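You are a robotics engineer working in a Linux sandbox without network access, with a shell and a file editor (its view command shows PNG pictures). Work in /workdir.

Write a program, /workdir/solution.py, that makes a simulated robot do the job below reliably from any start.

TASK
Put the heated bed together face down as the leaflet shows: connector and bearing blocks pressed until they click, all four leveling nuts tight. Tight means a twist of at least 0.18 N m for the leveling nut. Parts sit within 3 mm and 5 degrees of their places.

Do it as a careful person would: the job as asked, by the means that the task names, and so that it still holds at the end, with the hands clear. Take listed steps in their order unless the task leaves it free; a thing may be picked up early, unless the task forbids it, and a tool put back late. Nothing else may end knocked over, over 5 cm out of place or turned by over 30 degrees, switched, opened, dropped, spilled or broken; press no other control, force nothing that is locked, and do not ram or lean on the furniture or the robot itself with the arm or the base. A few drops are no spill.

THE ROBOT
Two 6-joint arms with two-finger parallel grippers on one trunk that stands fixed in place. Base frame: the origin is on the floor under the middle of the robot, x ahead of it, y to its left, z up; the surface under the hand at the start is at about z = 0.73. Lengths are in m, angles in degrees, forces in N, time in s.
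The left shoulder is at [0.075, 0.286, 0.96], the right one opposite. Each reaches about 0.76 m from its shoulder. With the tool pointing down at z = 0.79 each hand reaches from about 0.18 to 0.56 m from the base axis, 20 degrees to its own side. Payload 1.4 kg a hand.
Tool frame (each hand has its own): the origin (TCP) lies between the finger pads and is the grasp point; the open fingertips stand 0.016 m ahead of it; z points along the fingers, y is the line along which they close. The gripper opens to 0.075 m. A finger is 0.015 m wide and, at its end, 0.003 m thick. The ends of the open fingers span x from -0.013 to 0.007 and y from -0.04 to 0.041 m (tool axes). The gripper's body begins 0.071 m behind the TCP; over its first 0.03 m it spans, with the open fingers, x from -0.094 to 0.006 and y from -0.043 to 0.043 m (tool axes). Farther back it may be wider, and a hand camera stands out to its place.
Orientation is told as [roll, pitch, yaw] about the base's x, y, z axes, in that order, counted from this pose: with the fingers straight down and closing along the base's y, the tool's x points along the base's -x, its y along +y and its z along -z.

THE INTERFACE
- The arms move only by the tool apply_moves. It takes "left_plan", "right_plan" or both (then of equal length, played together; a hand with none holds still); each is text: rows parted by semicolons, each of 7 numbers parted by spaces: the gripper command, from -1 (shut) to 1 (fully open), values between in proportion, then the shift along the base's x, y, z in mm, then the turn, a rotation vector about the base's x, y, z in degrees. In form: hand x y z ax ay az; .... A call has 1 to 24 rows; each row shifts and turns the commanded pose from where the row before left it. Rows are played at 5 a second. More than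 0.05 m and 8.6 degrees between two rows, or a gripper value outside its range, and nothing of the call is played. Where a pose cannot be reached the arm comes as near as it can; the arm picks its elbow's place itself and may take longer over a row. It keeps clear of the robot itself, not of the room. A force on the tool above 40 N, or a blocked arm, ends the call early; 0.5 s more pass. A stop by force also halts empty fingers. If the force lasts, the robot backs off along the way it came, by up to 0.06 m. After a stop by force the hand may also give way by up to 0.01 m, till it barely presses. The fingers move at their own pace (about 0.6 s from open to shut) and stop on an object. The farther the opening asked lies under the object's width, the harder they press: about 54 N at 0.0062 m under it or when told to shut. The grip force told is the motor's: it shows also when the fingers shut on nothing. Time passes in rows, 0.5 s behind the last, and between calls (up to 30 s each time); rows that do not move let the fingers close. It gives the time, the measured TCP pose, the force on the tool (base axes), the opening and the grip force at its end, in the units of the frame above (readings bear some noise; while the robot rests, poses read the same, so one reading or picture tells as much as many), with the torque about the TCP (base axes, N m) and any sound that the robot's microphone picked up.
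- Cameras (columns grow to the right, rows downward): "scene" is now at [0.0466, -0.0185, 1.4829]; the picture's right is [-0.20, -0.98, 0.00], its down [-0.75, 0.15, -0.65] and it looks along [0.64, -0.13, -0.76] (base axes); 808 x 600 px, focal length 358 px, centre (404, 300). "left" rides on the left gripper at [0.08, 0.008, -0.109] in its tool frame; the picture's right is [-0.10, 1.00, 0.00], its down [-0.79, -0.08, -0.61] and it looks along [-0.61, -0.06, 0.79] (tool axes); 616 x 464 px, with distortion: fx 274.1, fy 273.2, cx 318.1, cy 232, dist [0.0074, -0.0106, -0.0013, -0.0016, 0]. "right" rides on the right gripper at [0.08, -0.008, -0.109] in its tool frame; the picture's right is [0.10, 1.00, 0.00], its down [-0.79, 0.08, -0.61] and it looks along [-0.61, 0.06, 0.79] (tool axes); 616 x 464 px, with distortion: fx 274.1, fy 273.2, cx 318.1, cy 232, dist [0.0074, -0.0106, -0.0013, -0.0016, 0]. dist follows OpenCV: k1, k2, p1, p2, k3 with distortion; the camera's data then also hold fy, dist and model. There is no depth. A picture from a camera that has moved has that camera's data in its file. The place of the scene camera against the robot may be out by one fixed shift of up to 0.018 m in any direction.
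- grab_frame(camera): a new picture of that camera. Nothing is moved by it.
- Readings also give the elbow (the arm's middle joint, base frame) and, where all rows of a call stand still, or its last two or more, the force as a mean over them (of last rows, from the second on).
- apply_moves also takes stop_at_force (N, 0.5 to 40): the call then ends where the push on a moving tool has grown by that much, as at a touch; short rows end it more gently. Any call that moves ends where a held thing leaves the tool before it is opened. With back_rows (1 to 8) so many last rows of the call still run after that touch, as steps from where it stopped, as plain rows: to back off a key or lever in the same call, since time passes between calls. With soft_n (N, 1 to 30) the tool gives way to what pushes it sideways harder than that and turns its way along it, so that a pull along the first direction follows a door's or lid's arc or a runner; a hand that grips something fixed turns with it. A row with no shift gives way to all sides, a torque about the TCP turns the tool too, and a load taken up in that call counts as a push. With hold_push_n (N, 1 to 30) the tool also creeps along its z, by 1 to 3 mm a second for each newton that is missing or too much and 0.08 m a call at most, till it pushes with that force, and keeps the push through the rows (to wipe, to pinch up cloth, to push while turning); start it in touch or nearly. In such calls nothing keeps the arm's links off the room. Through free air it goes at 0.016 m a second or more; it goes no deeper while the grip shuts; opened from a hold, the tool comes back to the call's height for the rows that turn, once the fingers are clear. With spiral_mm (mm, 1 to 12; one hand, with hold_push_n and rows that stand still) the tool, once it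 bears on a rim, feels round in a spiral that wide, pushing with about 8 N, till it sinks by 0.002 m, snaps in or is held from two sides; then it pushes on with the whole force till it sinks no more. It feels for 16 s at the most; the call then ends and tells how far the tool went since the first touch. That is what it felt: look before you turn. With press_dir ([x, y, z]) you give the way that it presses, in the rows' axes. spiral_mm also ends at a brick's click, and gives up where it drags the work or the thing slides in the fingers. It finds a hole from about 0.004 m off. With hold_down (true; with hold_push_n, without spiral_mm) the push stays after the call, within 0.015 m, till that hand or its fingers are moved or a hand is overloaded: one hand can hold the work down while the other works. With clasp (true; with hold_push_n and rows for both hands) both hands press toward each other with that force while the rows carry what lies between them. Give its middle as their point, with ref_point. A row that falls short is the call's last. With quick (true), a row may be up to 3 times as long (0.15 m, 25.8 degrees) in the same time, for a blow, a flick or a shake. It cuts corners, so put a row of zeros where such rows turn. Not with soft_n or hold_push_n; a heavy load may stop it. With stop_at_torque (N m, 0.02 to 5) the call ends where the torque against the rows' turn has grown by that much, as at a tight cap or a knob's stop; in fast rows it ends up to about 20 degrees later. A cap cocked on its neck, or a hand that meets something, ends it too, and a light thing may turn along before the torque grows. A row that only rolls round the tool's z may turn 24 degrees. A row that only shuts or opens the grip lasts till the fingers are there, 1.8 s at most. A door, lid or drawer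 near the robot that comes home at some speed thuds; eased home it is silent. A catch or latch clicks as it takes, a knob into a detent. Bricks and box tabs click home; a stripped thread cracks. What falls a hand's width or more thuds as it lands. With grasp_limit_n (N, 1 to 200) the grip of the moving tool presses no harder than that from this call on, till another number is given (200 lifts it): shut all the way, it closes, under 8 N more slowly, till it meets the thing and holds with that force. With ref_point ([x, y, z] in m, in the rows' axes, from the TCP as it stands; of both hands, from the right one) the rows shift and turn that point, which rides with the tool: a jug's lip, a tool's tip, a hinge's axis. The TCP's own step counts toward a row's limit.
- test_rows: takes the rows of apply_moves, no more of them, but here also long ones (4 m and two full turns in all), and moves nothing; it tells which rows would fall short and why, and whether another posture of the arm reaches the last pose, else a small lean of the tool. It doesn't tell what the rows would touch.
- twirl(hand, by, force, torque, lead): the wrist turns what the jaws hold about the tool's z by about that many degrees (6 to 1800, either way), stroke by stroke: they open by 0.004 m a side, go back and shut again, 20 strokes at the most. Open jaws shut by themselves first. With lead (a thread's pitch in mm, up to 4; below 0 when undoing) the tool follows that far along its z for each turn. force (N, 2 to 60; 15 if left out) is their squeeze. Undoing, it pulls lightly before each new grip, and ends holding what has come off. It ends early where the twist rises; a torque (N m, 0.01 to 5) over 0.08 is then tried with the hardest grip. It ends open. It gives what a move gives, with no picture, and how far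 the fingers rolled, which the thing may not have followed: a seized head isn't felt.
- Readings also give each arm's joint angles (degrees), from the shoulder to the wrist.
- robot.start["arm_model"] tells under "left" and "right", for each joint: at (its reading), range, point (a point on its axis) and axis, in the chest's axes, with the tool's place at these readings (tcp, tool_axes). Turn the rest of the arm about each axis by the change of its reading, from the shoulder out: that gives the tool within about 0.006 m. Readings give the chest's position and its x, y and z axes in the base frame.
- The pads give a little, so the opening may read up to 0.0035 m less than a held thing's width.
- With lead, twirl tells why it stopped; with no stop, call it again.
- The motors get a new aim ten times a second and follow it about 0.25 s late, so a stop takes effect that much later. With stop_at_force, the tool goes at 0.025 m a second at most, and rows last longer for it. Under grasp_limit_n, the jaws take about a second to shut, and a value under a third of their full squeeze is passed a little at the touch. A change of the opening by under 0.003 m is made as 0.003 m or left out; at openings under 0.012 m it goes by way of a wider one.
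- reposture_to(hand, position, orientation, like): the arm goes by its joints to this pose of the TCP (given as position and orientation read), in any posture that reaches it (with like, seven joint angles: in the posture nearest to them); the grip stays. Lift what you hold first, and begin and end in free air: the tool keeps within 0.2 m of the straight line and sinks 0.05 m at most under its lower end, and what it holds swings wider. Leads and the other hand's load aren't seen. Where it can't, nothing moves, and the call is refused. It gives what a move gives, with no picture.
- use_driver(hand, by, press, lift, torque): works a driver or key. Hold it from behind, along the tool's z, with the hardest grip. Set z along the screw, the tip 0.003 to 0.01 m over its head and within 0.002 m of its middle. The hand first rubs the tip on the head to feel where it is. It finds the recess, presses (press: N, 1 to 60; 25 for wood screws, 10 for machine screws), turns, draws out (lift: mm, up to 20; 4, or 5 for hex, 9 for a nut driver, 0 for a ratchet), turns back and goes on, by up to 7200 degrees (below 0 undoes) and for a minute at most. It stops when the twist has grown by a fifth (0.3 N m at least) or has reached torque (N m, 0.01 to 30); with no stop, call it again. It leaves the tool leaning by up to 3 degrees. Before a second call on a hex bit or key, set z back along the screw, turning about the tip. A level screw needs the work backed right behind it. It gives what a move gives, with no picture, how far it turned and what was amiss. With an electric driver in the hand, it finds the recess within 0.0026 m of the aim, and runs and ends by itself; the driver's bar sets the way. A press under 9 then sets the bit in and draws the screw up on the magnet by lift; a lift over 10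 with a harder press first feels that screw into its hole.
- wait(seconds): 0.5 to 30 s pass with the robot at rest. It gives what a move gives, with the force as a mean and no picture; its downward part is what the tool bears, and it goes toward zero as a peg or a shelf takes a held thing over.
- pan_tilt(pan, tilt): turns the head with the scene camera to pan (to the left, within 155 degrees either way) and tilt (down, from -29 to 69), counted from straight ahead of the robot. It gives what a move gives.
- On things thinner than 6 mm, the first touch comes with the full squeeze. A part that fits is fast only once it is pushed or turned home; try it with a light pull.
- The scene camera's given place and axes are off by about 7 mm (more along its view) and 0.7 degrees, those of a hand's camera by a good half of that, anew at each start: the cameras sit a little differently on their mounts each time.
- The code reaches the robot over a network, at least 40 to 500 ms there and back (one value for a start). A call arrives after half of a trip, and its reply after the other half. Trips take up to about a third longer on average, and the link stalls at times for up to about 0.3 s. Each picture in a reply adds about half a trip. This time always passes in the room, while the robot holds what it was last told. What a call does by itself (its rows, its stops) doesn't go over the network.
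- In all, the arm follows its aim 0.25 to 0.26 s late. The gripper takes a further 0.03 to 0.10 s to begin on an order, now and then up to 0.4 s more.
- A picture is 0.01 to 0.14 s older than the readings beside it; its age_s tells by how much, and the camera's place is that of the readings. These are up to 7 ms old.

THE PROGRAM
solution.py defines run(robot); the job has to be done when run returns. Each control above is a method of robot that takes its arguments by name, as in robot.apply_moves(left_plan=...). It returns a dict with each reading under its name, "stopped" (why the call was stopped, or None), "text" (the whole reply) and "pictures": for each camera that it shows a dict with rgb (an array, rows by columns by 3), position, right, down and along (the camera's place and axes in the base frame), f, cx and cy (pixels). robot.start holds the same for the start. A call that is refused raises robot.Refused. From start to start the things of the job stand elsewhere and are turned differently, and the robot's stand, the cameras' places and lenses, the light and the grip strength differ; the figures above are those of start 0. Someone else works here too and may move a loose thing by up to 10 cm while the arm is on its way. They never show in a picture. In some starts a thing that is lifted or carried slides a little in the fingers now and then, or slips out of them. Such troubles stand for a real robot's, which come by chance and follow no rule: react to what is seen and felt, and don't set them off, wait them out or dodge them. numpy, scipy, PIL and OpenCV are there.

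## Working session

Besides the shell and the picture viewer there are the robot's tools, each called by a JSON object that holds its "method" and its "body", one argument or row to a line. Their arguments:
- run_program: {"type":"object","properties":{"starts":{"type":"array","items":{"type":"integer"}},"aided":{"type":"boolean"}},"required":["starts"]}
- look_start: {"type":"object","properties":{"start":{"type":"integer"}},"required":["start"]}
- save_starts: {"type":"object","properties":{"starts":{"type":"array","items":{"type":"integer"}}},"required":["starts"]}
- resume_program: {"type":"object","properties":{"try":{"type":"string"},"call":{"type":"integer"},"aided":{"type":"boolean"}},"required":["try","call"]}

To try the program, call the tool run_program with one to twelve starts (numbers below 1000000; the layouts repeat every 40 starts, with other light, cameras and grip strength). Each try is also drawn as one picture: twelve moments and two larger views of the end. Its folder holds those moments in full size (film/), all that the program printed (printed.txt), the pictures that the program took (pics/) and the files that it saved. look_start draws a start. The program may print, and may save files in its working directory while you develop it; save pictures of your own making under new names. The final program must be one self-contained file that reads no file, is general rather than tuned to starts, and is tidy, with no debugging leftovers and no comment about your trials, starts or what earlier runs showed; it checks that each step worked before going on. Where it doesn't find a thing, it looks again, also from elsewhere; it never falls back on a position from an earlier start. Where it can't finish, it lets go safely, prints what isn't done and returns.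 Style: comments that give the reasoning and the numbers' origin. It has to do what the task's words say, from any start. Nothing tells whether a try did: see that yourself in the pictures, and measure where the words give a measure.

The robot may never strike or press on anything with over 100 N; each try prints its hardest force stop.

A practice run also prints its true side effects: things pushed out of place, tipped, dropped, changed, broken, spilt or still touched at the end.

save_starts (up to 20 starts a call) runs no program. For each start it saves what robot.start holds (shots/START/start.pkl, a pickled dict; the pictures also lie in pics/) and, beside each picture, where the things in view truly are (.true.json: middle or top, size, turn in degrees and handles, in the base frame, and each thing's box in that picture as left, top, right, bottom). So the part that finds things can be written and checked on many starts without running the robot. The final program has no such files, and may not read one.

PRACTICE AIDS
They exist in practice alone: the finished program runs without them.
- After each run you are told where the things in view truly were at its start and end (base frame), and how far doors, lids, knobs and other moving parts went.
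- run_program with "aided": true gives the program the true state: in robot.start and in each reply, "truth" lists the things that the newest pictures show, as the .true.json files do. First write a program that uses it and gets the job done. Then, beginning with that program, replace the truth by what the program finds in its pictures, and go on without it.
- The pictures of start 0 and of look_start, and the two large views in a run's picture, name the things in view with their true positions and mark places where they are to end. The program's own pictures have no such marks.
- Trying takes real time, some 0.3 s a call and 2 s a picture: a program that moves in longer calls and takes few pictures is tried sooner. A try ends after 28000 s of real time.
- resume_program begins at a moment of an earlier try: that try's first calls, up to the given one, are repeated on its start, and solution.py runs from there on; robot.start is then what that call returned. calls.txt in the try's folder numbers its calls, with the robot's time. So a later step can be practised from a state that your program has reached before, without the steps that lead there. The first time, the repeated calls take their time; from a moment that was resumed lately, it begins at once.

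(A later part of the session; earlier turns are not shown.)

```bash
cd /workdir; ls; wc -l src/*.py; cat src/50_moves.py
```

```text
build.py
dev
lg.sh
pics
res.sh
runs
shots
solution.py
src
src_v1
src_v10
src_v2
src_v3
src_v4
src_v5
src_v6
src_v7
src_v8
src_v9
start0
tmp
   207 src/10_geometry.py
   126 src/15_parts.py
   115 src/17_camera.py
   312 src/20_arm.py
   250 src/30_plate.py
   297 src/40_finding.py
   115 src/50_moves.py
   184 src/60_cell.py
    78 src/65_survey.py
   202 src/70_grasps.py
   237 src/75_handling.py
   279 src/80_fitting.py
   161 src/85_nuts.py
   153 src/88_near.py
   222 src/90_job.py
  2938 total


# ---------------------------------------------------------------------------
# Getting about. One arm works at a time while the other waits at its side.
# ---------------------------------------------------------------------------

# The assembly's top is at 0.795; nothing else on the table is as tall.
SAFE_Z = 0.812
# The plate that carries both arms: it reaches 0.16 m ahead, at a height of 0.89 m.
ARM_STAND = Shape([(0, 160, -450, 450, 730, 905)], step=100)


def tool_axes(azimuth, tilt, lean=0.0):
    """Fingers down with the camera looking towards azimuth, then tilted that way, then leaned sideways."""
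    return rot_z(azimuth) @ rot_y(-tilt) @ rot_x(lean) @ POINTING_DOWN


def bearing(arm, point):
    return math.atan2(point[1] - ARM_BASE[arm.side][1], point[0] - ARM_BASE[arm.side][0])


def hand_points(T, opening=FULL_OPENING):
    return apply(T, gripper_points(round(opening / MM))[0])


def crowded(arm, points, margin=25 * MM):
    return any(shape.distance(apply(T, points)).min() < margin for shape, T in arm.obstacles)


def eased(n):
    """n shares of a way that begins and ends gently."""
    t = np.arange(1, n + 1) / n
    return 0.5 * t + 0.5 * t * t * (3 - 2 * t)


def straight(arm, goal, step=8 * MM, **options):
    """Takes the tool along a straight way, by about that step a row."""
    start = arm.tool()
    gap = difference(goal, start)
    n = int(max(norm(gap[:3]) / step, norm(gap[3:]) / rad(6))) + 1
    return arm.glide([arm.reach(moved(start, gap * t)) for t in eased(n)], **options)


def upwards(arm, q, height, step):
    """The joints on the way straight up from q; where the reach ends, the shoulder alone does the rest."""
    start, way = arm.tool(arm.state(q)), [q]
    for t in eased(int(height / step) + 1):
        above = arm.solve(shifted(start, height * t * UP), -1.2 * RESERVE)
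        if above is None:
            left = start[2, 3] + height * t - arm.tool(arm.state(way[-1]))[2, 3]
            above = way[-1] + np.eye(6)[1] * left / jacobian(arm.side, way[-1])[2, 1]
        way.append(above)
    return way[1:]


def rise(arm, height):
    arm.glide(upwards(arm, arm.q, height, 8 * MM))


def travel(arm, q, load=np.zeros((0, 3)), exact=False):
    """Goes to these joints over the top of everything. load: the corners of what is held, in the tool's axes.
    exact: fine work follows, which even a small shift of the robot's command would spoil."""
    points = np.vstack([gripper_points(round(arm.opening / MM))[0], load])

    def lifted(q, z):
        """The shoulder is drawn back until the hand is high and clear enough, which no reach can hinder."""
        for _ in range(6):
            T = arm.tool(arm.state(q))
            world = apply(T, points)
            short = max(z - world[:, 2].min(), 0.02 * crowded(arm, world))
            if short < 2 * MM:
                break
            q = q - np.eye(6)[1] * short / max(0.2, norm((T[:3, 3] - ARM_BASE[arm.side])[:2]))
        return q

    def risen(q):
        """The way straight up from these joints to the safe height."""
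        height = SAFE_Z - apply(arm.tool(arm.state(q)), points)[:, 2].min()
        return [q] + (upwards(arm, q, height, 15 * MM) if height > 4 * MM else [])

    up, down = risen(arm.q), risen(q)[::-1]
    gap = down[0] - up[-1]
    shift = difference(chain(arm.side, down[0])[0], chain(arm.side, up[-1])[0])
    n = int(max(np.abs(gap).max() / rad(6), norm(shift[:3]) / 0.03, norm(shift[3:]) / rad(6))) + 1
    across = [lifted(up[-1] + gap * t, SAFE_Z) for t in eased(n)]
    if not arm.glide(up[1:] + across + down[1:] + [q], free=True):
        raise Trouble(f"the {arm.side} arm was stopped on its way: {arm.reply['stopped']}")
    if exact or arm.adrift or (np.abs(arm.q - q) > 1.5 * LAG + rad(0.5)).any():
        arm.anchor(q)


def park(arm):
    """Beside the table's near corner, out of the scene camera's way and of the other arm's."""
    out = 1 if arm.side == "left" else -1
    q = arm.reach(pose(tool_axes(out * rad(15), 0), (0.29, out * 0.43, 0.96)))
    if np.abs(q - arm.q).max() > rad(5):
        travel(arm, q)


def viewpoints(arm, point, aside, least):
    """Joints and camera poses that show the point from the safe height and at least that far off, by the angle
    aside clear of the fingertips."""
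    out = []
    for turn, tilt in itertools.product(rad(np.arange(-75, 76, 25)), rad(np.arange(-24, 41, 8))):
        T = pose(tool_axes(bearing(arm, point) + turn, tilt))
        eye = (T @ arm.mount)[:3, 3]
        ray = rot(T[:3, 1] * aside) @ unit(-eye)
        nearest = (SAFE_Z + 2 * MM - hand_points(T)[:, 2].min() + eye[2] - point[2]) / max(-ray[2], 0.05)
        for distance in max(nearest, least) + np.array([0, 0.04, 0.09]):
            there = shifted(T, point - distance * ray - eye)
            q = arm.solve(there)
            if distance < 0.45 and q is not None and not crowded(arm, hand_points(there)):
                out.append((q, there @ arm.mount))
                break
    return out
```

```bash
cd /workdir; cat src/20_arm.py
```

```text
# ---------------------------------------------------------------------------
# The arm. Sizes and ranges are those of robot.start["arm_model"]. The six joints
# are: swing, shoulder, elbow, wrist pitch, wrist side and roll.
# ---------------------------------------------------------------------------

SIDES = ("left", "right")
ARM_BASE = {"left": np.array([0.06, 0.3, 0.96]), "right": np.array([0.06, -0.3, 0.96])}
SHOULDER_OUT, UPPER_ARM, WRIST_LINK = 0.02, 0.264, 0.074
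FOREARM, ELBOW_BEND = math.hypot(0.245, 0.06), math.atan2(0.06, 0.245)
WRIST_TO_TCP = np.array([0.044, 0.0, 0.1663])
POINTING_DOWN = np.diag([-1.0, 1.0, -1.0])
# The ranges less some 5 degrees, which commands need to overcome friction; the elbow
# also keeps 18 degrees from being straight, where a pose no longer tells the joints.
JOINT_LOW, JOINT_HIGH = rad([-140, -80, 32, -82, -82, -113]), rad([140, 112, 165, 82, 82, 113])
LINK_MASSES = (1.47, 0.98, 0.47, 0.4, 0.75)  # kg, typical of such an arm; only their ratios matter
RESERVE = rad([3, 3, 12, 4, 4, 4])  # how far corrections may go beyond the ranges that are planned with
FULL_OPENING = 75 * MM


def chain(side, q):
    """The tool's pose, and each joint's axis and a point on it."""
    swing = rot_z(q[0])
    shoulder = ARM_BASE[side] + swing[:, 0] * SHOULDER_OUT
    elbow = shoulder + (swing @ rot_y(q[1]))[:, 2] * UPPER_ARM
    pitch = elbow + (swing @ rot_y(q[1] + q[2] - ELBOW_BEND))[:, 2] * FOREARM
    pitched = swing @ rot_y(q[1] + q[2] + q[3] - np.pi)
    wrist = pitch - pitched[:, 2] * WRIST_LINK
    leaned = pitched @ rot_x(q[4])
    R = leaned @ rot_z(q[5]) @ POINTING_DOWN
    axes = np.array([UP, swing[:, 1], swing[:, 1], swing[:, 1], pitched[:, 0], leaned[:, 2]])
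    return pose(R, wrist + R @ WRIST_TO_TCP), axes, np.array([ARM_BASE[side], shoulder, elbow, pitch, wrist, wrist])


def jacobian(side, q):
    T, axes, points = chain(side, q)
    return np.vstack([np.cross(axes, T[:3, 3] - points).T, axes.T])


def joints_for(side, T):
    """The joints that give a pose, or each of an array of poses, elbow up; not numbers where it is too far away."""
    x, y, z = (T[..., :3, 3] - T[..., :3, :3] @ WRIST_TO_TCP - ARM_BASE[side]).T
    swing, R = np.arctan2(y, x), (T[..., :3, :3] @ POINTING_DOWN).T
    ahead, across = np.cos(swing) * R[:, 0] + np.sin(swing) * R[:, 1], np.cos(swing) * R[:, 1] - np.sin(swing) * R[:, 0]
    pitch, lean = np.arctan2(ahead[2], R[2, 2]), -np.arcsin(np.clip(across[2], -1, 1))
    r, z = np.hypot(x, y) - SHOULDER_OUT + WRIST_LINK * np.sin(pitch), z + WRIST_LINK * np.cos(pitch)
    c = (r * r + z * z - UPPER_ARM ** 2 - FOREARM ** 2) / (2 * UPPER_ARM * FOREARM)
    bend = np.arccos(np.where(np.abs(c) <= 1, c, np.nan))
    shoulder = np.arctan2(r, z) - np.arctan2(FOREARM * np.sin(bend), UPPER_ARM + FOREARM * c)
    elbow = bend + ELBOW_BEND
    return np.array([swing, shoulder, elbow, pitch + np.pi - shoulder - elbow, lean, np.arctan2(*across[:2])]).T


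def weight_torques(side, q):
    """The torque that the arm's own weight puts on each joint."""
    T, axes, points = chain(side, q)
    centres = [*(points[1:4] + points[2:5]) / 2, points[4], points[4] + T[:3, :3] @ (0.01, 0, 0.07)]
    torques = np.zeros(6)
    for last, (mass, centre) in enumerate(zip(LINK_MASSES, centres), 2):
        arm = centre - points[:last]
        torques[:last] += 9.81 * mass * (arm[:, 0] * axes[:last, 1] - arm[:, 1] * axes[:last, 0])
    return torques


def read_tool(side, reply):
    roll, pitch, yaw = rad(reply[side + "_orientation"])
    return pose(rot_z(yaw) @ rot_y(pitch) @ rot_x(roll) @ POINTING_DOWN, reply[side + "_position"])


def heard(reply):
    return re.findall("snap|click|pop", " ".join(re.findall("heard:.*", reply["text"])))


def read_joints(side, reply):
    """Joints and pose are both told rounded (0.1 degree, 0.1 mm); together they tell the joints finer."""
    j, sign = rad(reply[side + "_joint angles"]), 1 if side == "right" else -1
    q = np.array([sign * j[0], j[1], j[3], j[4], -sign * (j[5] - np.pi / 2), -sign * j[6]])
    weight = np.array([rad(0.04) / (0.1 * MM)] * 3 + [0.8] * 3)
    J, gap = jacobian(side, q) * weight[:, None], difference(read_tool(side, reply), chain(side, q)[0]) * weight
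    return q + np.linalg.solve(J.T @ J + np.eye(6), J.T @ gap)


# The links are not quite where the motors tell. What is unknown about that, as one vector for each arm:
OFFSET, SAG, PLAY, STAND, MOUNT = (slice(i, i + 6) for i in range(0, 30, 6))
ARM_GUESS = np.concatenate([np.zeros(6),                                # each joint's zero
                            rad([0, 0.04, 0.04, 0.28, 0.8, 0]),         # its sag for 1 N m
                            rad([0.18, 0.07, 0.02, 0.02, 0.08, 0.03]),  # half its play
                            rad([0, 0, 0, 0, -0.8, 0]),                 # how the robot stands
                            np.zeros(6)])                               # how the camera sits
ARM_DOUBT = np.concatenate([rad([0.8, 0.8, 0.8, 2.5, 2.5, 2.5]),
                            rad([1e-4, 0.02, 0.03, 0.1, 0.3, 1e-4]),
                            rad([0.08, 0.05, 0.04, 0.04, 0.06, 0.04]),
                            [5 * MM, 5 * MM, 10 * MM], rad([0.4, 0.6, 1e-3]),
                            [3 * MM, 3 * MM, 6 * MM], rad([0.4, 0.4, 0.4])])

# Dry friction, per joint: by LAG a moving joint trails its command when it comes to rest. A joint at
# rest does not follow small commands at all, but a pulse of one row moves it by
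# PULSE_GAIN * (height - PULSE_FLOOR), give or take PULSE_SCATTER. That allows steps of half a mm.
LAG = rad([0.25, 1.3, 0.9, 0.8, 0.5, 0.6])
STIFFNESS = np.array([80, 80, 80, 10, 10, 10])  # N m for each radian between command and joint
PULSE_FLOOR = rad([0.8, 2.45, 1.6, 1.1, 0.9, 1.0])
PULSE_GAIN = np.array([0.4, 0.55, 0.5, 0.36, 0.32, 0.33])
PULSE_SCATTER = rad([0.1, 0.11, 0.25, 0.09, 0.04, 0.08])


def quietest_step(J, miss):
    """The step against this miss by those joints that promise the least error: each one that is moved adds its
    scatter, and a small lean of the tool is a good price for a quiet wrist joint doing a big one's work."""
    levers, best = (J * J).sum(0), (np.inf, None)
    for used in (list(c) for n in range(1, 6) for c in itertools.combinations((0, 2, 3, 4, 5), n)):
        step = np.zeros(6)
        step[used] = np.linalg.solve(J[:, used].T @ J[:, used] + np.diag(0.02 * levers[used]), J[:, used].T @ miss)
        error = ((miss - J @ step) ** 2).sum() + (levers * (PULSE_SCATTER ** 2 + 0.04 * step ** 2))[used].sum()
        best = min(best, (error, step), key=lambda b: b[0])
    return best[1]


class Arm:
    """One arm: its readings, its command, and what is known about where it truly is."""

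    def __init__(self, robot, side, sounds):
        self.robot, self.side, self.sounds, self.errors = robot, side, sounds, ARM_GUESS.copy()
        self.reply = robot.start
        self.q, self.slack = read_joints(side, robot.start), np.zeros(6)
        self.command, self.grip = read_tool(side, robot.start), 1.0
        self.mount = inverse(self.command) @ View(robot.start["pictures"][side]).pose
        # Each for turning back and forth, as they differ; both are learnt on the way.
        self.lag, self.floor = np.array([LAG, LAG]), np.array([PULSE_FLOOR, PULSE_FLOOR])
        self.calibrated, self.adrift = False, False
        self.obstacles = []  # what is too tall to pass over, each with the inverse of its pose

    def reading(self, name):
        return self.reply[f"{self.side}_{name}"]

    @property
    def opening(self):
        return self.reading("opening")

    def state(self, q=None):
        """All that the true pose depends on besides the errors."""
        q = self.q if q is None else q
        return q, weight_torques(self.side, q), self.slack

    def stand(self, errors):
        return moved(pose(p=ARM_BASE[self.side]), errors[STAND]) @ pose(p=-ARM_BASE[self.side])

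    def tool(self, state=None, errors=None):
        """Where the tool truly is."""
        q, torques, slack = state or self.state()
        e = self.errors if errors is None else errors
        return self.stand(e) @ chain(self.side, q + e[OFFSET] + e[SAG] * torques - e[PLAY] * slack)[0]

    def camera(self, state=None, errors=None):
        e = self.errors if errors is None else errors
        return self.tool(state, e) @ self.mount @ moved(np.eye(4), e[MOUNT])

    def joints(self, T):
        """The readings at which the tool is truly at T, sag and play aside. T may be an array of poses."""
        return joints_for(self.side, inverse(self.stand(self.errors)) @ T) - self.errors[OFFSET]

    def solve(self, T, spare=0.0):
        """The readings at which the tool is truly at T, play aside; None if that is out of reach."""
        q = self.joints(T)
        if not ((q > JOINT_LOW + spare) & (q < JOINT_HIGH - spare)).all():
            return None
        return q - self.errors[SAG] * weight_torques(self.side, q)

    def reach(self, T):
        q = self.solve(T, -RESERVE)
        if q is None:
            raise Trouble(f"the {self.side} hand does not reach {T[:3, 3].round(2)}")
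        return q

    def note(self, reply, way=()):
        """Takes a reply in. way: the joints passed, which tell on which side of its play each joint ends."""
        q = read_joints(self.side, reply)
        play = np.maximum(self.errors[PLAY], rad(0.01))
        for step in np.diff([self.q, *way, q], axis=0):
            self.slack = np.clip(self.slack + step / play, -1, 1)
        self.q, self.reply = q, reply
        self.sounds += heard(reply)

    def play(self, commands, way=(), **options):
        """Plays joint commands as rows. True if all ran; else the command is set anew where the arm is."""
        rows = []
        for q in commands:
            T = chain(self.side, q)[0]
            step = difference(T, self.command)
            parts = int(max(norm(step[:3]) / 0.049, norm(step[3:]) / rad(8.5))) + 1
            rows += [np.r_[self.grip, step[:3] / MM / parts, deg(step[3:]) / parts]] * parts
            self.command = T
        for first in range(0, len(rows), 24):
            plan = ";".join(" ".join(f"{v:.5f}" for v in row) for row in rows[first:first + 24])
            reply = self.robot.apply_moves(**{self.side + "_plan": plan}, **options)
            self.note(reply, way if first + 24 >= len(rows) and not reply["stopped"] else ())
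            if reply["stopped"]:
                self.command, self.adrift = read_tool(self.side, reply), True
                return False
        return True

    def anchor(self, q):
        """Rows are steps from the robot's own command, which it shifts after a stop or a row that fell short.
        Only reposture_to sets it outright; where that is refused, things stay as they are. For free air."""
        T, self.adrift = chain(self.side, q)[0], False
        R = T[:3, :3] @ POINTING_DOWN
        angles = deg([math.atan2(R[2, 1], R[2, 2]), -math.asin(R[2, 0]), heading(R)])
        with contextlib.suppress(self.robot.Refused):
            self.note(self.robot.reposture_to(hand=self.side, position=T[:3, 3].tolist(), orientation=angles.tolist(),
                                              like=self.reading("joint angles")))
            self.command = T
        P('anchor', self.side, self.reply['time'], deg(self.q - q), file='pulses')  #D

    def trailing(self, lead):
        """By how much the joints trail when they move forth (1) or back (-1)."""
        return lead * np.where(lead > 0, self.lag[1], self.lag[0])

    def glide(self, way, free=False, **options):
        """Runs through these joints, one a row. The commands lead by the lag, so that the arm keeps to the way.
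        free: nothing is touched, so what the joints fall short by tells their lag."""
        way = np.array([*way, way[-1]])
        lead, run, commands = np.zeros(6), np.zeros(6), []
        for step, q in zip(np.diff([self.q, *way], axis=0), way):
            lead, run = np.clip(lead + step / rad(0.25), -1, 1), np.where(run * step < 0, 0, run) + step
            commands.append(q + self.trailing(lead))
        done = self.play(commands, way[:-3], **options)
        short = (way[-1] - self.q) * np.sign(run)
        if done and free and not self.adrift and np.abs(short).max() < rad(1.5):
            learnt = (run > 0).astype(int), np.arange(6)
            self.lag[learnt] = np.clip(self.lag[learnt] + 0.3 * short * (np.abs(run) > rad(1.5)), 0, 2.5 * LAG)
        P('glide', self.side, done, free, deg(short), deg(run), file='glides')  #D
        return done

    def pulse(self, step):
        """Moves the joints by about that step (2 degrees at most) and leaves the motors without strain."""
        start, slack, up, active = self.q, self.slack, (step > 0).astype(int), step != 0
        floor = self.floor[up, np.arange(6)]
        if not self.play([start, start + np.sign(step) * floor + step / PULSE_GAIN, start]):
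            return False
        P('  did', (100 * deg(self.q - start)).round(), file='pulses')  #D
        if (np.abs(self.q - start) * ~active).max() > rad(0.3):  # joints creep if the robot's command has shifted
            self.anchor(self.q)
            return True
        self.slack = np.where(active, self.slack, slack)  # what the other joints' readings did is noise
        # Friction differs with posture and load, so the floor is set right by what came of the pulse.
        done = (self.q - start) * np.sign(step)
        short = np.where(done < rad(0.03), np.maximum(np.abs(step), rad(0.15)), np.abs(step) - done) / PULSE_GAIN
        trust = 0.4 / (1 + np.abs(step) / rad(0.5))
        self.floor[up, np.arange(6)] = np.clip(floor + active * trust * short, 0.4 * PULSE_FLOOR, 3 * PULSE_FLOOR)
        return True

    def levers(self, point):
        """How each joint moves a point given in the tool's axes."""
        J = jacobian(self.side, self.q)
        J[:3] += np.cross(J[3:].T, self.tool()[:3, :3] @ point).T
        return J

    def gap(self, T, point):
        """The motion from where the tool is to T, as that of a point given in the tool's axes."""
        return difference(T @ pose(p=point), self.tool() @ pose(p=point))

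    def aim(self, T, point, within, heights, pulses=8):
        """Pulses the tool to a place between these heights over T, from which the shoulder alone brings it to T.
        A single joint's way is the only one that friction cannot bend. within: the allowed miss across, in
        lean and in turn. Pulses cannot take a lean out; they are only kept from adding much to it."""
        scale = np.array(within)[[0, 0, 0, 1, 1, 2]]
        for _ in range(pulses):
            J, gap = self.levers(point), self.gap(T, point)
            lowered = (np.eye(6) - np.outer(J[:, 1], np.eye(6)[2]) / J[2, 1]) / scale[:, None]
            miss, step = lowered @ gap, np.zeros(6)
            # Long pulses stray, also downwards, so they are made higher up.
            low, high = np.add(heights, np.clip(0.7 * (norm(miss[:2]) * scale[0] - 3 * MM), 0, 8 * MM))
            if max(norm(miss[:2]), abs(miss[5])) > 1 and -gap[2] > low - 2.5 * MM:
                miss[3:5] /= max(1.0, norm(miss[3:5]))
                step = quietest_step(lowered @ J, miss)
                step += np.maximum(self.errors[PLAY], 0) * (np.sign(step) - self.slack) * (step != 0)
            height = J[2] @ step - gap[2]
            if not low < height < high:
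                step[1] = ((low + high) / 2 - height) / J[2, 1]
            P('aim', _, mmdeg(lowered @ gap * scale), 'h', -gap[2] * 1e3, 'step', (100 * deg(step)).round(), file='pulses')  #D
            if not step.any() or not self.pulse(step * min(1.0, rad(2) / np.abs(step).max())):
                return

    def lower(self, depth, point):
        """Lets the shoulder alone take the point down by that much, 4 mm a row, or press with 0.4 N for each mm
        left. On a short way one row goes further, to break the joint loose. Gives the last command."""
        shoulder, turn = np.eye(6)[1], -depth / self.levers(point)[2, 1]
        start, n = self.q + shoulder * self.lag[1, 1], int(abs(depth) / (4 * MM)) + 1
        self.play([start + shoulder * t for t in (*np.arange(1, n) * turn / n, max(turn, LAG[1]), turn, turn)])
        return start + shoulder * turn

    def wobble(self, command, size, twist):
        """The soft wrist joints strain round in a circle about the command, twice. A part that bears on the
        flank of a round tip slides downhill more easily than uphill, so this works it onto the peg."""
        turns = np.arange(12) * np.pi / 3
        sway = np.c_[np.zeros((12, 3)), np.cos(turns), np.sin(turns), np.sin(turns / 2)]
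        swaying = command + sway * (LAG + (0, 0, 0, size, 0.7 * size, twist))
        self.play([*swaying, command + np.eye(6)[5] * LAG[5], command])

    def spring(self, force, point):
        """How far each joint's command has to be ahead for its spring to bear its share of a force at the point."""
        return force @ self.levers(point)[:3] / STIFFNESS

    def strain(self, force, point):
        """The same for a joint at rest, whose friction has to be overcome as well."""
        ahead = self.spring(force, point)
        return ahead + self.trailing(np.clip(ahead / LAG, -1, 1))

    def set_opening(self, opening, squeeze=None):
        """Works the fingers while the arm stands still; four rows, as they take 0.6 s and may begin late."""
        self.grip = float(np.clip(2 * opening / FULL_OPENING - 1, -1, 1))
        self.play([self.q] * 4, **({"grasp_limit_n": squeeze} if squeeze else {}))
```

```bash
cd /workdir; cat src/70_grasps.py src/75_handling.py
```

```text
# ---------------------------------------------------------------------------
# Choosing how to hold a part. One grip has to suit both where it lies and where
# it goes; if none does, the part is set down in between, the other way up, turned,
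# or where the other arm can take it.
# ---------------------------------------------------------------------------

class Terrain:
    """What stands on the table, as maps with cells of 1 mm: for each height, how far it is to the nearest thing
    that reaches higher. Things count as solid right down, so where the hand has room it can also come and go
    straight from above. things: (shape, pose). bold: the hand keeps only a third of its usual distance."""

    CORNER, CELLS = np.array([0.05, -0.65]), (850, 1300)

    def __init__(self, things, bold=False):
        self.bold = bold
        solids = [apply(T, solid) for shape, T in [*things, (ARM_STAND, np.eye(4))] for solid in shape.solids]
        tops = np.array([max(round(2 * solid[:, 2].max() / MM) * MM / 2, TABLE_Z + MM) for solid in solids])
        self.levels, free = np.r_[TABLE_Z, np.unique(tops)], np.ones(self.CELLS, np.uint8)
        self.maps = np.zeros((len(self.levels) + 1, *self.CELLS), np.uint8)  # in half mm
        self.maps[-1] = 255
        for i in range(len(self.levels) - 1, 0, -1):
            for solid in itertools.compress(solids, tops == self.levels[i]):
                outline = ((solid[:, :2] - self.CORNER)[:, ::-1] / MM * 16).round().astype(np.int32, order="C")
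                cv2.fillConvexPoly(free, cv2.convexHull(outline), 0, shift=4)
            self.maps[i] = cv2.convertScaleAbs(cv2.distanceTransform(free, cv2.DIST_L2, 5), alpha=2)

    def distance(self, points):
        cells = np.clip(((points[..., :2] - self.CORNER) / MM).round(), 0, np.subtract(self.CELLS, 1)).astype(int)
        return self.maps[np.searchsorted(self.levels, points[..., 2]), cells[..., 0], cells[..., 1]] * (MM / 2)

    def room(self, tools, opening):
        """For an array of tool poses, by how much the hand could be off sideways without touching anything."""
        points, beside, below = gripper_points(round(opening / MM))
        beside, below, rooms = beside / (3 if self.bold else 1), below / (3 if self.bold else 1), []
        for T in np.array_split(np.asarray(tools), len(tools) // 1000 + 1):
            rooms.append((self.distance(apply_all(T, points) - below[:, None] * UP) - beside).min(1))
        return np.concatenate(rooms)

    def best_opening(self, T, width):
        """The opening that leaves the fingers most room inside and outside, and that room."""
        openings = np.minimum(width + np.array([4, 6, 8, 11, 14, 18, 23, 28]) * MM, FULL_OPENING)
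        rooms = np.array([self.room([T], opening)[0] for opening in openings])
        best = (rooms + 0.1 * openings).argmax()
        return openings[best], rooms[best]


class Grips:
    """All ways to pinch a kind of part, as arrays by pinch and by the tool's tilt about the closing line.
    tool: the tool's pose on the part. point, width: what is pinched. cost: less is firmer. firm: good for mounting.
    bold: also with the very tips and edges of the pads, which will do to get a part into the open."""

    TILTS = rad(np.arange(0, 360, 6))
    # How far the fingertips go past the point and how far beside it they are, in mm.
    FIRM, SLIGHT = [(2.5, 0), (4.5, 0), (7, 0), (10, 0)], [(1, 0), (1.5, -3.5), (1.5, 3.5), (4, -4), (4, 4)]

    def __init__(self, kind, bold):
        pinches = []
        for turn, width, points in kind.holds:
            skin, _, _ = gripper_points(round(width + 6))
            ways = itertools.product(points.items(), (0, 180) if kind.period else (0,), self.FIRM + self.SLIGHT * bold)
            for (point, cost), side, (past, aside) in ways:
                axes = [tool_axes(rad(turn + side), tilt) for tilt in self.TILTS]
                tools = np.array([pose(R, (point + R @ (aside, 0, past - 16)) * MM) for R in axes])
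                clear = [kind.shape.distance(apply(T, skin)).min() > 2 * MM for T in tools]
                costs = np.where(clear, cost + 4 / past + 0.5 * abs(aside), np.inf)
                pinches.append((tools, np.array(point) * MM, width * MM, costs, (past, aside) in self.FIRM))
        self.tool, self.point, self.width, self.cost, self.firm = map(np.array, zip(*pinches))


grips_for = functools.lru_cache(None)(Grips)


def twins(kind, T):
    """The poses in which the part looks the same as at T. For round parts, those with their y about level."""
    if not kind.period:
        T = T @ pose(rot_z(math.atan2(T[2, 1], T[2, 0])))
    poses = [T @ pose(rot_z(turn)) for turn in np.arange(0, 2 * np.pi - 1e-6, kind.period or rad(15))]
    if kind in (SHORT_SPACER, TALL_SPACER) and T[2, 2] < 0.9:
        poses += [P @ pose(rot_x(np.pi), 2 * kind.shape.centre) for P in poses]
    return [P for P in poses if kind.period or abs(P[2, 1]) < 0.25]


def posture_costs(arm, tools, bold=False):
    """For an array of tool poses: infinite unless the arm can be there and 35 mm above; else a cost that grows
    near the joints' limits, and as the wrist leaves its stiffest place, which is over the fingertips."""
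    q = np.array([arm.joints(tools), arm.joints(shifted(tools, 35 * MM * UP))])
    spare = np.nan_to_num(np.minimum(q - JOINT_LOW, JOINT_HIGH - q), nan=-1).min(0)
    slant = np.arccos(np.clip(-tools[:, 2, :3] @ unit(WRIST_TO_TCP), -1, 1))
    costs = (np.exp(-spare / rad(12)).sum(1) + (slant / rad(30)) ** 2 + (q[0, :, 4] / rad(45)) ** 2
             + (tools[:, 2, 1] / 0.2) ** 2)
    return np.where((spare > -0.6 * RESERVE * bold).all(1), costs, np.inf)


def stance_costs(cell, grips, poses, terrain, gaps=(4, 7, 11), weight=0.4):
    """What it costs to have the hand on the part at these poses, by arm, pose, pinch and tilt.
    gaps: between pad and part, in mm; the best counts. weight: how much the arm's posture matters."""
    poses = np.array(poses)
    costs = np.full((2, len(poses), *grips.cost.shape), np.inf, np.float32)
    for i, (tools, width) in enumerate(zip(grips.tool, grips.width)):
        # Beyond a tilt of 55 degrees the camera is in the table.
        upward = poses[:, 2, :3] @ tools[:, :3, 1:3]
        steep = (upward[..., 1] < -0.57) & (np.abs(upward[..., 0]) < 0.55)
        tilt, at = np.nonzero(steep & np.isfinite(grips.cost[i, :, None]))
        T = poses[at] @ tools[tilt]
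        postures = np.array([posture_costs(arm, T, terrain.bold) * weight for arm in cell.arms.values()])
        for arm, failed in cell.mishaps[-4:]:
            alike = (T[:, :3, :3] * failed[:3, :3]).sum((1, 2)) > 1 + 2 * math.cos(rad(20))
            postures[SIDES.index(arm.side)] += 2 * alike
        some = np.isfinite(postures).any(0)
        room = np.max([terrain.room(T[some], min(width + 2 * gap * MM, FULL_OPENING)) for gap in gaps], axis=0)
        tight = np.where(room > MM, 3 * np.exp((MM - room) / (1.5 * MM)) + 0.5 * np.exp(-room / (8 * MM)), np.inf)
        costs[:, at[some], i, tilt[some]] = postures[:, some] + tight
    return costs


def free_places(cell, kind, terrain):
    """Level places with room around them, spread over what the arms reach well. They are on the board or on
    the 9 cm of table before its middle, as the table ends or other things lie further off."""
    local = np.stack(np.meshgrid(np.arange(-0.34, 0.341, 0.01), np.arange(-0.24, 0.141, 0.01), 0), -1).reshape(-1, 3)
    points = apply(cell.board, local)
    points[:, 2] = ground(cell.board, points)
    room = terrain.distance(points + MM * UP) - kind.shape.radius
    usable = (np.abs((np.abs(local[:, :2]) - BOARD_HALF).max(1)) > kind.shape.radius + 8 * MM) & (room > 14 * MM)
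    usable &= (local[:, 1] > -BOARD_HALF[1]) | (np.abs(local[:, 0]) < 0.22)
    # The white connector is seen better on the board than on the white table.
    costs = np.where(usable, -2 * np.minimum(room, 0.05) + 0.02 * (kind is CONNECTOR) * (points[:, 2] < BOARD_Z), 9)
    wishes = [(0.33, 0)] + [(x, out * y) for x, y in ((0.36, 0.08), (0.34, 0.2), (0.45, 0.22), (0.42, 0.34))
                            for out in (1, -1)]
    best = {(costs + np.linalg.norm(points[:, :2] - wish, axis=1)).argmin() for wish in wishes}
    return [points[i] for i in sorted(best) if usable[i]]


def stations(cell, kind, terrain):
    """The poses in which a part can be set down; and for each the number of its station, which twins share."""
    poses, numbers = [], []
    for place, rest in itertools.product(free_places(cell, kind, terrain), kind.rests):
        for turn in headings(kind, rest, rad(30)):
            T = pose(rot_z(turn) @ rest)
            T = shifted(T, place - np.r_[apply(T, kind.shape.centre)[:2], lowest(kind, T)])
            number = len(poses)
            poses += twins(kind, T)
            numbers += [number] * (len(poses) - number)
    return np.array(poses), np.array(numbers)


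class Carry:
    """One move of a part. start, goal: its poses. final: the goal is the one asked for, not a station."""

    def __init__(self, arm, grips, pinch, tilt, start, goal, final, cost, bold):
        self.arm, self.start, self.goal, self.final, self.cost, self.bold = arm, start, goal, final, cost, bold
        self.tool, self.point, self.width = grips.tool[pinch, tilt], grips.point[pinch], grips.width[pinch]


# The hand can tilt by 48 degrees one way and 36 the other before it meets the table, not quite enough to stand
# a part up. So a part may be set down leaning by one or two steps of tilt, from which it drops onto its foot.
LEANS = {0: 0.0, 1: 0.6, -1: 0.6, 2: 1.8, -2: 1.8}
REGRIP_COST = 1.5


def next_carry(cell, part, goals=None, reserved=(), bold=False):
    """The first carry on the cheapest way to one of the goal poses, by way of three stations at most. Without
    goals, the part only has to get off the reserved things. bold: in taking it; that is tried if nothing else does."""
    kind, grips, starts = part.kind, grips_for(part.kind, bold), twins(part.kind, part.pose)
    takes = stance_costs(cell, grips, starts, Terrain(cell.things(), bold))
    terrain = Terrain(cell.things(part) + list(reserved))
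    finals = stance_costs(cell, grips, goals, terrain, (2,), 1.0) if goals else np.full_like(takes, np.inf)
    first, direct = takes.min(1) + grips.cost, np.where(grips.firm[:, None], finals.min(1), np.inf)
    onward = direct  # by arm and grip: the cost of all that follows once the part is held that way
    if np.isfinite(first).any() and not (first + direct).min() < (direct + grips.cost).min() + 2 * REGRIP_COST:
        poses, numbers = stations(cell, kind, terrain)
        if len(poses):
            stances = stance_costs(cell, grips, poses, terrain, (8,))
            puts = functools.reduce(np.minimum, (np.roll(stances, -lean, -1) + cost for lean, cost in LEANS.items()))
            puts += REGRIP_COST + 0.5 * (poses[:, 2, 2] < 0.99)[:, None, None]
            for _ in range(3):
                rest = np.full(len(poses), np.inf if goals else 0.0)
                np.minimum.at(rest, numbers, (stances + (grips.cost + onward)[:, None]).min((0, 2, 3)))
                via = puts + rest[numbers, None, None].astype(np.float32)
                onward = np.minimum(direct, via.min(1))
    a, pinch, tilt = best = np.unravel_index((first + onward).argmin(), first.shape)
    if not np.isfinite((first + onward)[best]):
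        if not bold:
            return next_carry(cell, part, goals, reserved, True)
        raise Trouble(f"no grip brings the {kind.name} to its place")
    final = bool(direct[best] <= onward[best])
    if final:
        goal = goals[finals[a, :, pinch, tilt].argmin()]
    else:
        at = via[a, :, pinch, tilt].argmin()
        lean = min(LEANS, key=lambda n: stances[a, at, pinch, (tilt + n) % len(Grips.TILTS)] + LEANS[n])
        goal = poses[at] @ grips.tool[pinch, (tilt + lean) % len(Grips.TILTS)] @ inverse(grips.tool[pinch, tilt])
        goal = shifted(goal, (lowest(kind, poses[at]) - lowest(kind, goal)) * UP)
    start = starts[takes[a, :, pinch, tilt].argmin()]
    return Carry(cell.arms[SIDES[a]], grips, pinch, tilt, start, goal, final, (first + onward)[best] + 5 * bold, bold)


def within_grasp(cell, part, things, bold=False):
    """Whether a hand could take the part if only these things stood about."""
    grips, terrain = grips_for(part.kind, bold), Terrain(things, bold)
    return np.isfinite(stance_costs(cell, grips, twins(part.kind, part.pose), terrain)).any()


# ---------------------------------------------------------------------------
# Taking and setting down. Squeezes are in N: a light one first, so that a part is
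# centred rather than flipped; a firm one, in which parts do not slide; and the
# hardest, for pressing.
# ---------------------------------------------------------------------------

LIGHT, FIRM, HARDEST = 10, 35, 200
TCP, TIPS = np.zeros(3), np.array([0, 0, 16 * MM])


def grips_it(arm, width):
    """The pads give by up to 3.5 mm; a part that sits askew reads a little wider."""
    return -5 * MM < arm.opening - width < 2.5 * MM


def hover_over(arm, terrain, T, opening, least):
    """Brings the open hand over T, at least that high and with 9 mm of room, which a glide's end needs."""
    heights = least + np.arange(0, 50, 4) * MM
    ways = [shifted(T, height * UP) for height in heights if arm.solve(shifted(T, height * UP), -RESERVE) is not None]
    if not ways:
        raise Trouble(f"the {arm.side} hand does not reach {T[:3, 3].round(2)}")
    travel(arm, arm.reach(ways[np.minimum(terrain.room(ways, opening), 9 * MM).argmax()]), exact=True)


def descend(arm, T, room):
    """Straight down to T. A glide may stray by some mm; with less room than that the way is made in pulses."""
    if room > 9 * MM:
        straight(arm, T, free=True)
    else:
        for height in np.arange(-arm.gap(T, TCP)[2], 3 * MM, -5 * MM):
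            arm.aim(shifted(T, height * UP), TCP, (max(0.4 * room, MM), rad(3), rad(3)), (-2 * MM, 2 * MM), 4)
    settle(arm, T)


def settle(arm, T):
    arm.aim(T, TCP, (1.2 * MM, rad(2.5), rad(2.5)), (-1.2 * MM, 0.9 * MM), 5)


def fit_held(sight, expected, point, fresh, swings):
    """The pose of a part that is pinched at that point of its own, and how well it fits. The pads leave it two
    ways to move: to slide between them, and to swing about the closing line. fresh: they have just shut on it.
    swings: from which to search the whole length of the pads."""
    closing, pinch = sight.view.tool[:3, 1], apply(expected, point)
    level = unit(np.cross(closing, UP))
    axes = np.array([level, closing, np.cross(level, closing)]).T  # level between the pads, across them, up
    doubt = functools.partial(spread, axes=axes, lever=apply(expected, sight.shape.centre) - pinch)
    if fresh:  # it still stands on the table
        starts = [shifted(expected, axes @ (a, b, 0) * MM) for a in np.arange(-3, 3.1, 0.75) for b in range(-2, 3)]
        start = max(starts, key=lambda T: sight.score(T) - 0.015 * norm((T - expected)[:3, 3]) / MM)
        return refine([sight], start, doubt((0.7, 1, 0.02), (0.1, 0.1, 0.4)), reaches=(3, 2, 1.5))
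    # What lies behind the part draws its edges this way and that, so only a clear gain counts; for a swing, which
    # a single picture tells least, a larger one.
    fits = [(sight.score(expected) + 0.09, expected, sight.score(expected))]
    starts = [(expected, 0.04, (0.05, 0.3, 0.4))]
    for swing in swings:
        swung = turned(expected, rot(closing * swing), pinch)
        slides = (shifted(swung, axes[:, 2] * slide) for slide in np.arange(-12, 6.1, 0.75) * MM)
        starts.append((max(slides, key=sight.score), 0, (0.1, 0.5, 1)))
    for (start, bonus, shift), turn in itertools.product(starts, (0.1, 2)):
        T, score = refine([sight], start, doubt(shift, (0.2, turn, 0.2)), reaches=(3, 2, 1.5))
        change = difference(T @ pose(p=point), expected @ pose(p=point))
        slide, swing = norm(change[:3]) / MM, deg(norm(change[3:]))
        fits.append((score + bonus - 0.007 * slide - 0.004 * swing - min(0.04 * swing, 0.1), T, score))
    return max(fits, key=lambda fit: fit[0])[1:]


class Hold:
    """A part in a hand. seen: its pose in the hand camera's axes, which no error of the arm's model touches."""

    def __init__(self, cell, part, carry):
        self.cell, self.part, self.carry, self.arm, self.kind = cell, part, carry, carry.arm, part.kind
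        # The squeeze has turned the part square to the pads and centred it, more exactly than a picture tells.
        T = inverse(self.arm.tool()) @ part.pose
        pinch, square = apply(T, carry.point), turn_onto(T[:3, :3] @ carry.tool[:3, 1], np.eye(3)[1])
        self.on_tool = shifted(turned(T, square, pinch), -pinch * (0, 1, 0))
        self.seen = inverse(self.arm.camera()) @ self.pose
        self.view = self.first_score = None
        self.felt = False  # whether a touch has told its distance from the camera
        self.earlier_sounds = len(cell.sounds)

    @property
    def snapped(self):
        """Whether the part has been heard to snap in, and not to pop out again."""
        return self.cell.sounds[self.earlier_sounds:][-1:] in (["snap"], ["click"])

    @property
    def pose(self):
        return self.arm.tool() @ self.on_tool

    @property
    def point(self):
        return self.on_tool[:3, 3]

    def tool_for(self, T):
        return T @ inverse(self.on_tool)

    def suits(self, tool, terrain):
        """Whether the hand reaches that pose and has room there."""
        return self.arm.solve(tool, -RESERVE) is not None and terrain.room([tool], self.carry.width)[0] > -MM

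    def look(self, slid=False, **options):
        """Measures the part in the fingers, and the plate in the same picture. Gives the part's pose.
        slid: it may have slid or swung, being carried or pressed."""
        if not grips_it(self.arm, self.carry.width):
            raise Trouble(f"the {self.kind.name} has slipped out of the fingers")
        fresh, swings = self.view is None, []
        view = self.view = self.cell.look(self.arm, [(self.kind.shape, self.pose)], **options)
        sight, expected = Sight(view, self.kind, self.cell.assembly()), view.pose @ self.seen
        if not fresh:  # chance edges can pass for a swung part, so that is tried only if it fits less well than it did
            kept = sight.score(expected) / self.first_score
            swings = rad(np.arange(-27, 28, 9)) if kept < 0.5 + 0.25 * slid else [0.0] * slid
        T, score = fit_held(sight, expected, self.carry.point, fresh, swings)
        self.first_score = self.first_score or max(score, FITS)
        shot(view, self.kind, T, f'{score:.2f} {view.on_plate}')  #D
        P('   look', score, view.on_plate, 'S' * options.get('strained', 0), 'moved', sighted(self, difference(T, expected)), len(swings), truth_gap(self.cell, Part(self.kind, T)))  #D
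        if score < 0.15:
            raise Trouble(f"the {self.kind.name} does not sit in the fingers as it should")
        self.seen, self.part.pose = inverse(view.pose) @ T, T
        if options.get("strained"):
            self.on_tool = self.on_tool @ inverse(expected) @ T
        else:
            self.on_tool = inverse(self.arm.tool()) @ T
        return T

    def misjudged(self, off, doubt):
        """A picture tells the part's distance from the camera only to some 1.5 mm. Touching something tells more:
        off is how far it was last seen from where it must be, doubt how well that is known in x, y and z (mm).
        Gives the slide along the line of sight that makes up for it."""
        ray, weights = unit(self.part.centre - self.view.eye), np.array(doubt, float) ** -2
        prior = (0.5 if self.felt else 1.5) ** -2
        return ray * np.clip(-(ray * weights) @ off / ((ray * weights) @ ray + prior), -4 * MM, 4 * MM)

    def correct(self, slide):
        self.part.pose = shifted(self.part.pose, slide)
        self.seen = inverse(self.view.pose) @ self.part.pose
        self.on_tool = shifted(self.on_tool, self.view.tool[:3, :3].T @ slide)
        P('   depth fix', slide * 1e3)  #D

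    def loosen(self, place):
        """Opens the fingers a little for a moment, in which the part settles at that place on the plate."""
        self.arm.set_opening(self.carry.width + 3 * MM)
        self.arm.set_opening(0)
        self.view = self.cell.look(self.arm, [(self.kind.shape, self.pose)], strained=True, at_plate=True)
        self.part.pose = self.cell.plate @ place
        self.seen, self.on_tool = (inverse(T) @ self.part.pose for T in (self.view.pose, self.view.tool))
        P('  loosened', self.arm.opening * 1e3, self.view.on_plate, truth_gap(self.cell, self.part))  #D

    def travel(self, tool):
        travel(self.arm, self.arm.reach(tool), apply(self.on_tool, self.kind.shape.corners), exact=True)

    def lift(self, height):
        """Straight up, or down, by that much."""
        if self.snapped:
            raise Trouble(f"the {self.kind.name} is fast, and would take the bed along")
        return straight(self.arm, shifted(self.arm.tool(), height * UP), 4 * MM)

    def let_go(self):
        """Opens as far as there is room, and leaves straight upwards. The part has to be entered where it is."""
        opening, _ = Terrain(self.cell.things()).best_opening(self.arm.tool(), self.carry.width)
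        self.arm.set_opening(opening)
        self.cell.hold = None
        rise(self.arm, 35 * MM)


def measure_again(cell, arm, part, reach):
    """Sets a loose part's place right by a picture from where the hand is. False unless it shows within reach."""
    view, kind = cell.look(arm), part.kind
    doubt = spread((2, 2, 0.02), (0.02, 0.02, 3))  # a single picture tells nothing new of height and lean
    sights = [Sight(view, kind, cell.assembly())]
    starts = [part.pose, *likely_poses(sights, [part.pose[:3, :3]], part.centre, reach, 1)]
    (T, score), other = (refine(sights, start, doubt) for start in starts)
    T, score = other if other[1] > score + 0.05 else (T, score)
    P('  take', kind.name, score, mmdeg(difference(T, part.pose)), view.on_plate, 'open', arm.opening * 1e3, truth_gap(cell, Part(kind, T))); shot(view, kind, T, f'take {score:.2f}')  #D
    # One that has moved by over 5 mm may also lean another way now, so it has to fit all the better.
    if score < np.clip(0.06 * norm((T - part.pose)[:3, 3]) / MM, 0.3, 0.5):
        return False
    part.pose = T
    return True


def take(cell, part, carry):
    """Picks the part up. It is measured once more from above, as it may have been moved, and from between the
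    fingers, where the camera's own place no longer matters."""
    arm, kind, part.pose = cell.use(carry.arm), part.kind, carry.start
    terrain = Terrain(cell.things(), carry.bold)
    opening, room = terrain.best_opening(part.pose @ carry.tool, carry.width)
    arm.set_opening(opening, LIGHT)
    cell.doubtful.append(part)
    tips = hand_points(part.pose @ carry.tool, opening)[:, 2].min()
    hover_over(arm, terrain, part.pose @ carry.tool, opening, highest(kind, part.pose) + 5 * MM - tips)
    if not measure_again(cell, arm, part, 9 * MM):
        raise Trouble(f"the {kind.name} is no longer where it was")
    descend(arm, part.pose @ carry.tool, room)
    measure_again(cell, arm, part, 5 * MM)
    settle(arm, part.pose @ carry.tool)
    arm.set_opening(0)
    arm.set_opening(0, FIRM)
    P('  shut', arm.opening * 1e3, carry.width * 1e3, arm.reading('grip_force'))  #D
    if not grips_it(arm, carry.width):
        arm.set_opening(opening)
        raise Trouble(f"the fingers did not get hold of the {kind.name}")
    cell.loose.remove(part)
    hold = cell.hold = Hold(cell, part, carry)
    hold.look()
    rise(arm, 25 * MM)
    return hold


def set_down(hold, goal):
    """Sets the part down at that pose, with the hand as it was planned, and makes sure how it came to lie."""
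    cell, arm, kind = hold.cell, hold.arm, hold.kind
    planned, terrain = goal @ hold.carry.tool, Terrain(cell.things())
    hold.travel(shifted(planned, 20 * MM * UP))
    with contextlib.suppress(Trouble):  # however it sits, this is the way to put it right
        hold.look(slid=True)
    # If the part has swung in the fingers, the hand makes up for that as far as it has room.
    swing = rotvec(hold.tool_for(goal)[:3, :3] @ planned[:3, :3].T)
    for share in (1, 0.6, 0.3, 0):
        tool = turned(planned, rot(share * swing), goal[:3, 3])
        tool = shifted(tool, (lowest(kind, goal) - lowest(kind, tool @ hold.on_tool)) * UP)
        if hold.suits(tool, terrain):
            break
    straight(arm, shifted(tool, 6 * MM * UP), 5 * MM)
    arm.aim(tool, hold.point, (3 * MM, rad(2), rad(8)), (1.5 * MM, 6 * MM), 4)
    arm.lower(3 * MM - arm.gap(tool, hold.point)[2], hold.point)
    P('  set', mmdeg(difference(hold.pose, goal)))  #D
    hold.part.pose = hold.pose
    cell.loose.append(hold.part)
    cell.doubtful.append(hold.part)
    hold.let_go()
    cell.loose.remove(hold.part)
    part = examine(cell, kind, hold.part.centre, thorough=True)
    if part is None:
        raise Trouble(f"the {kind.name} is not where it was set down")
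    return part
```

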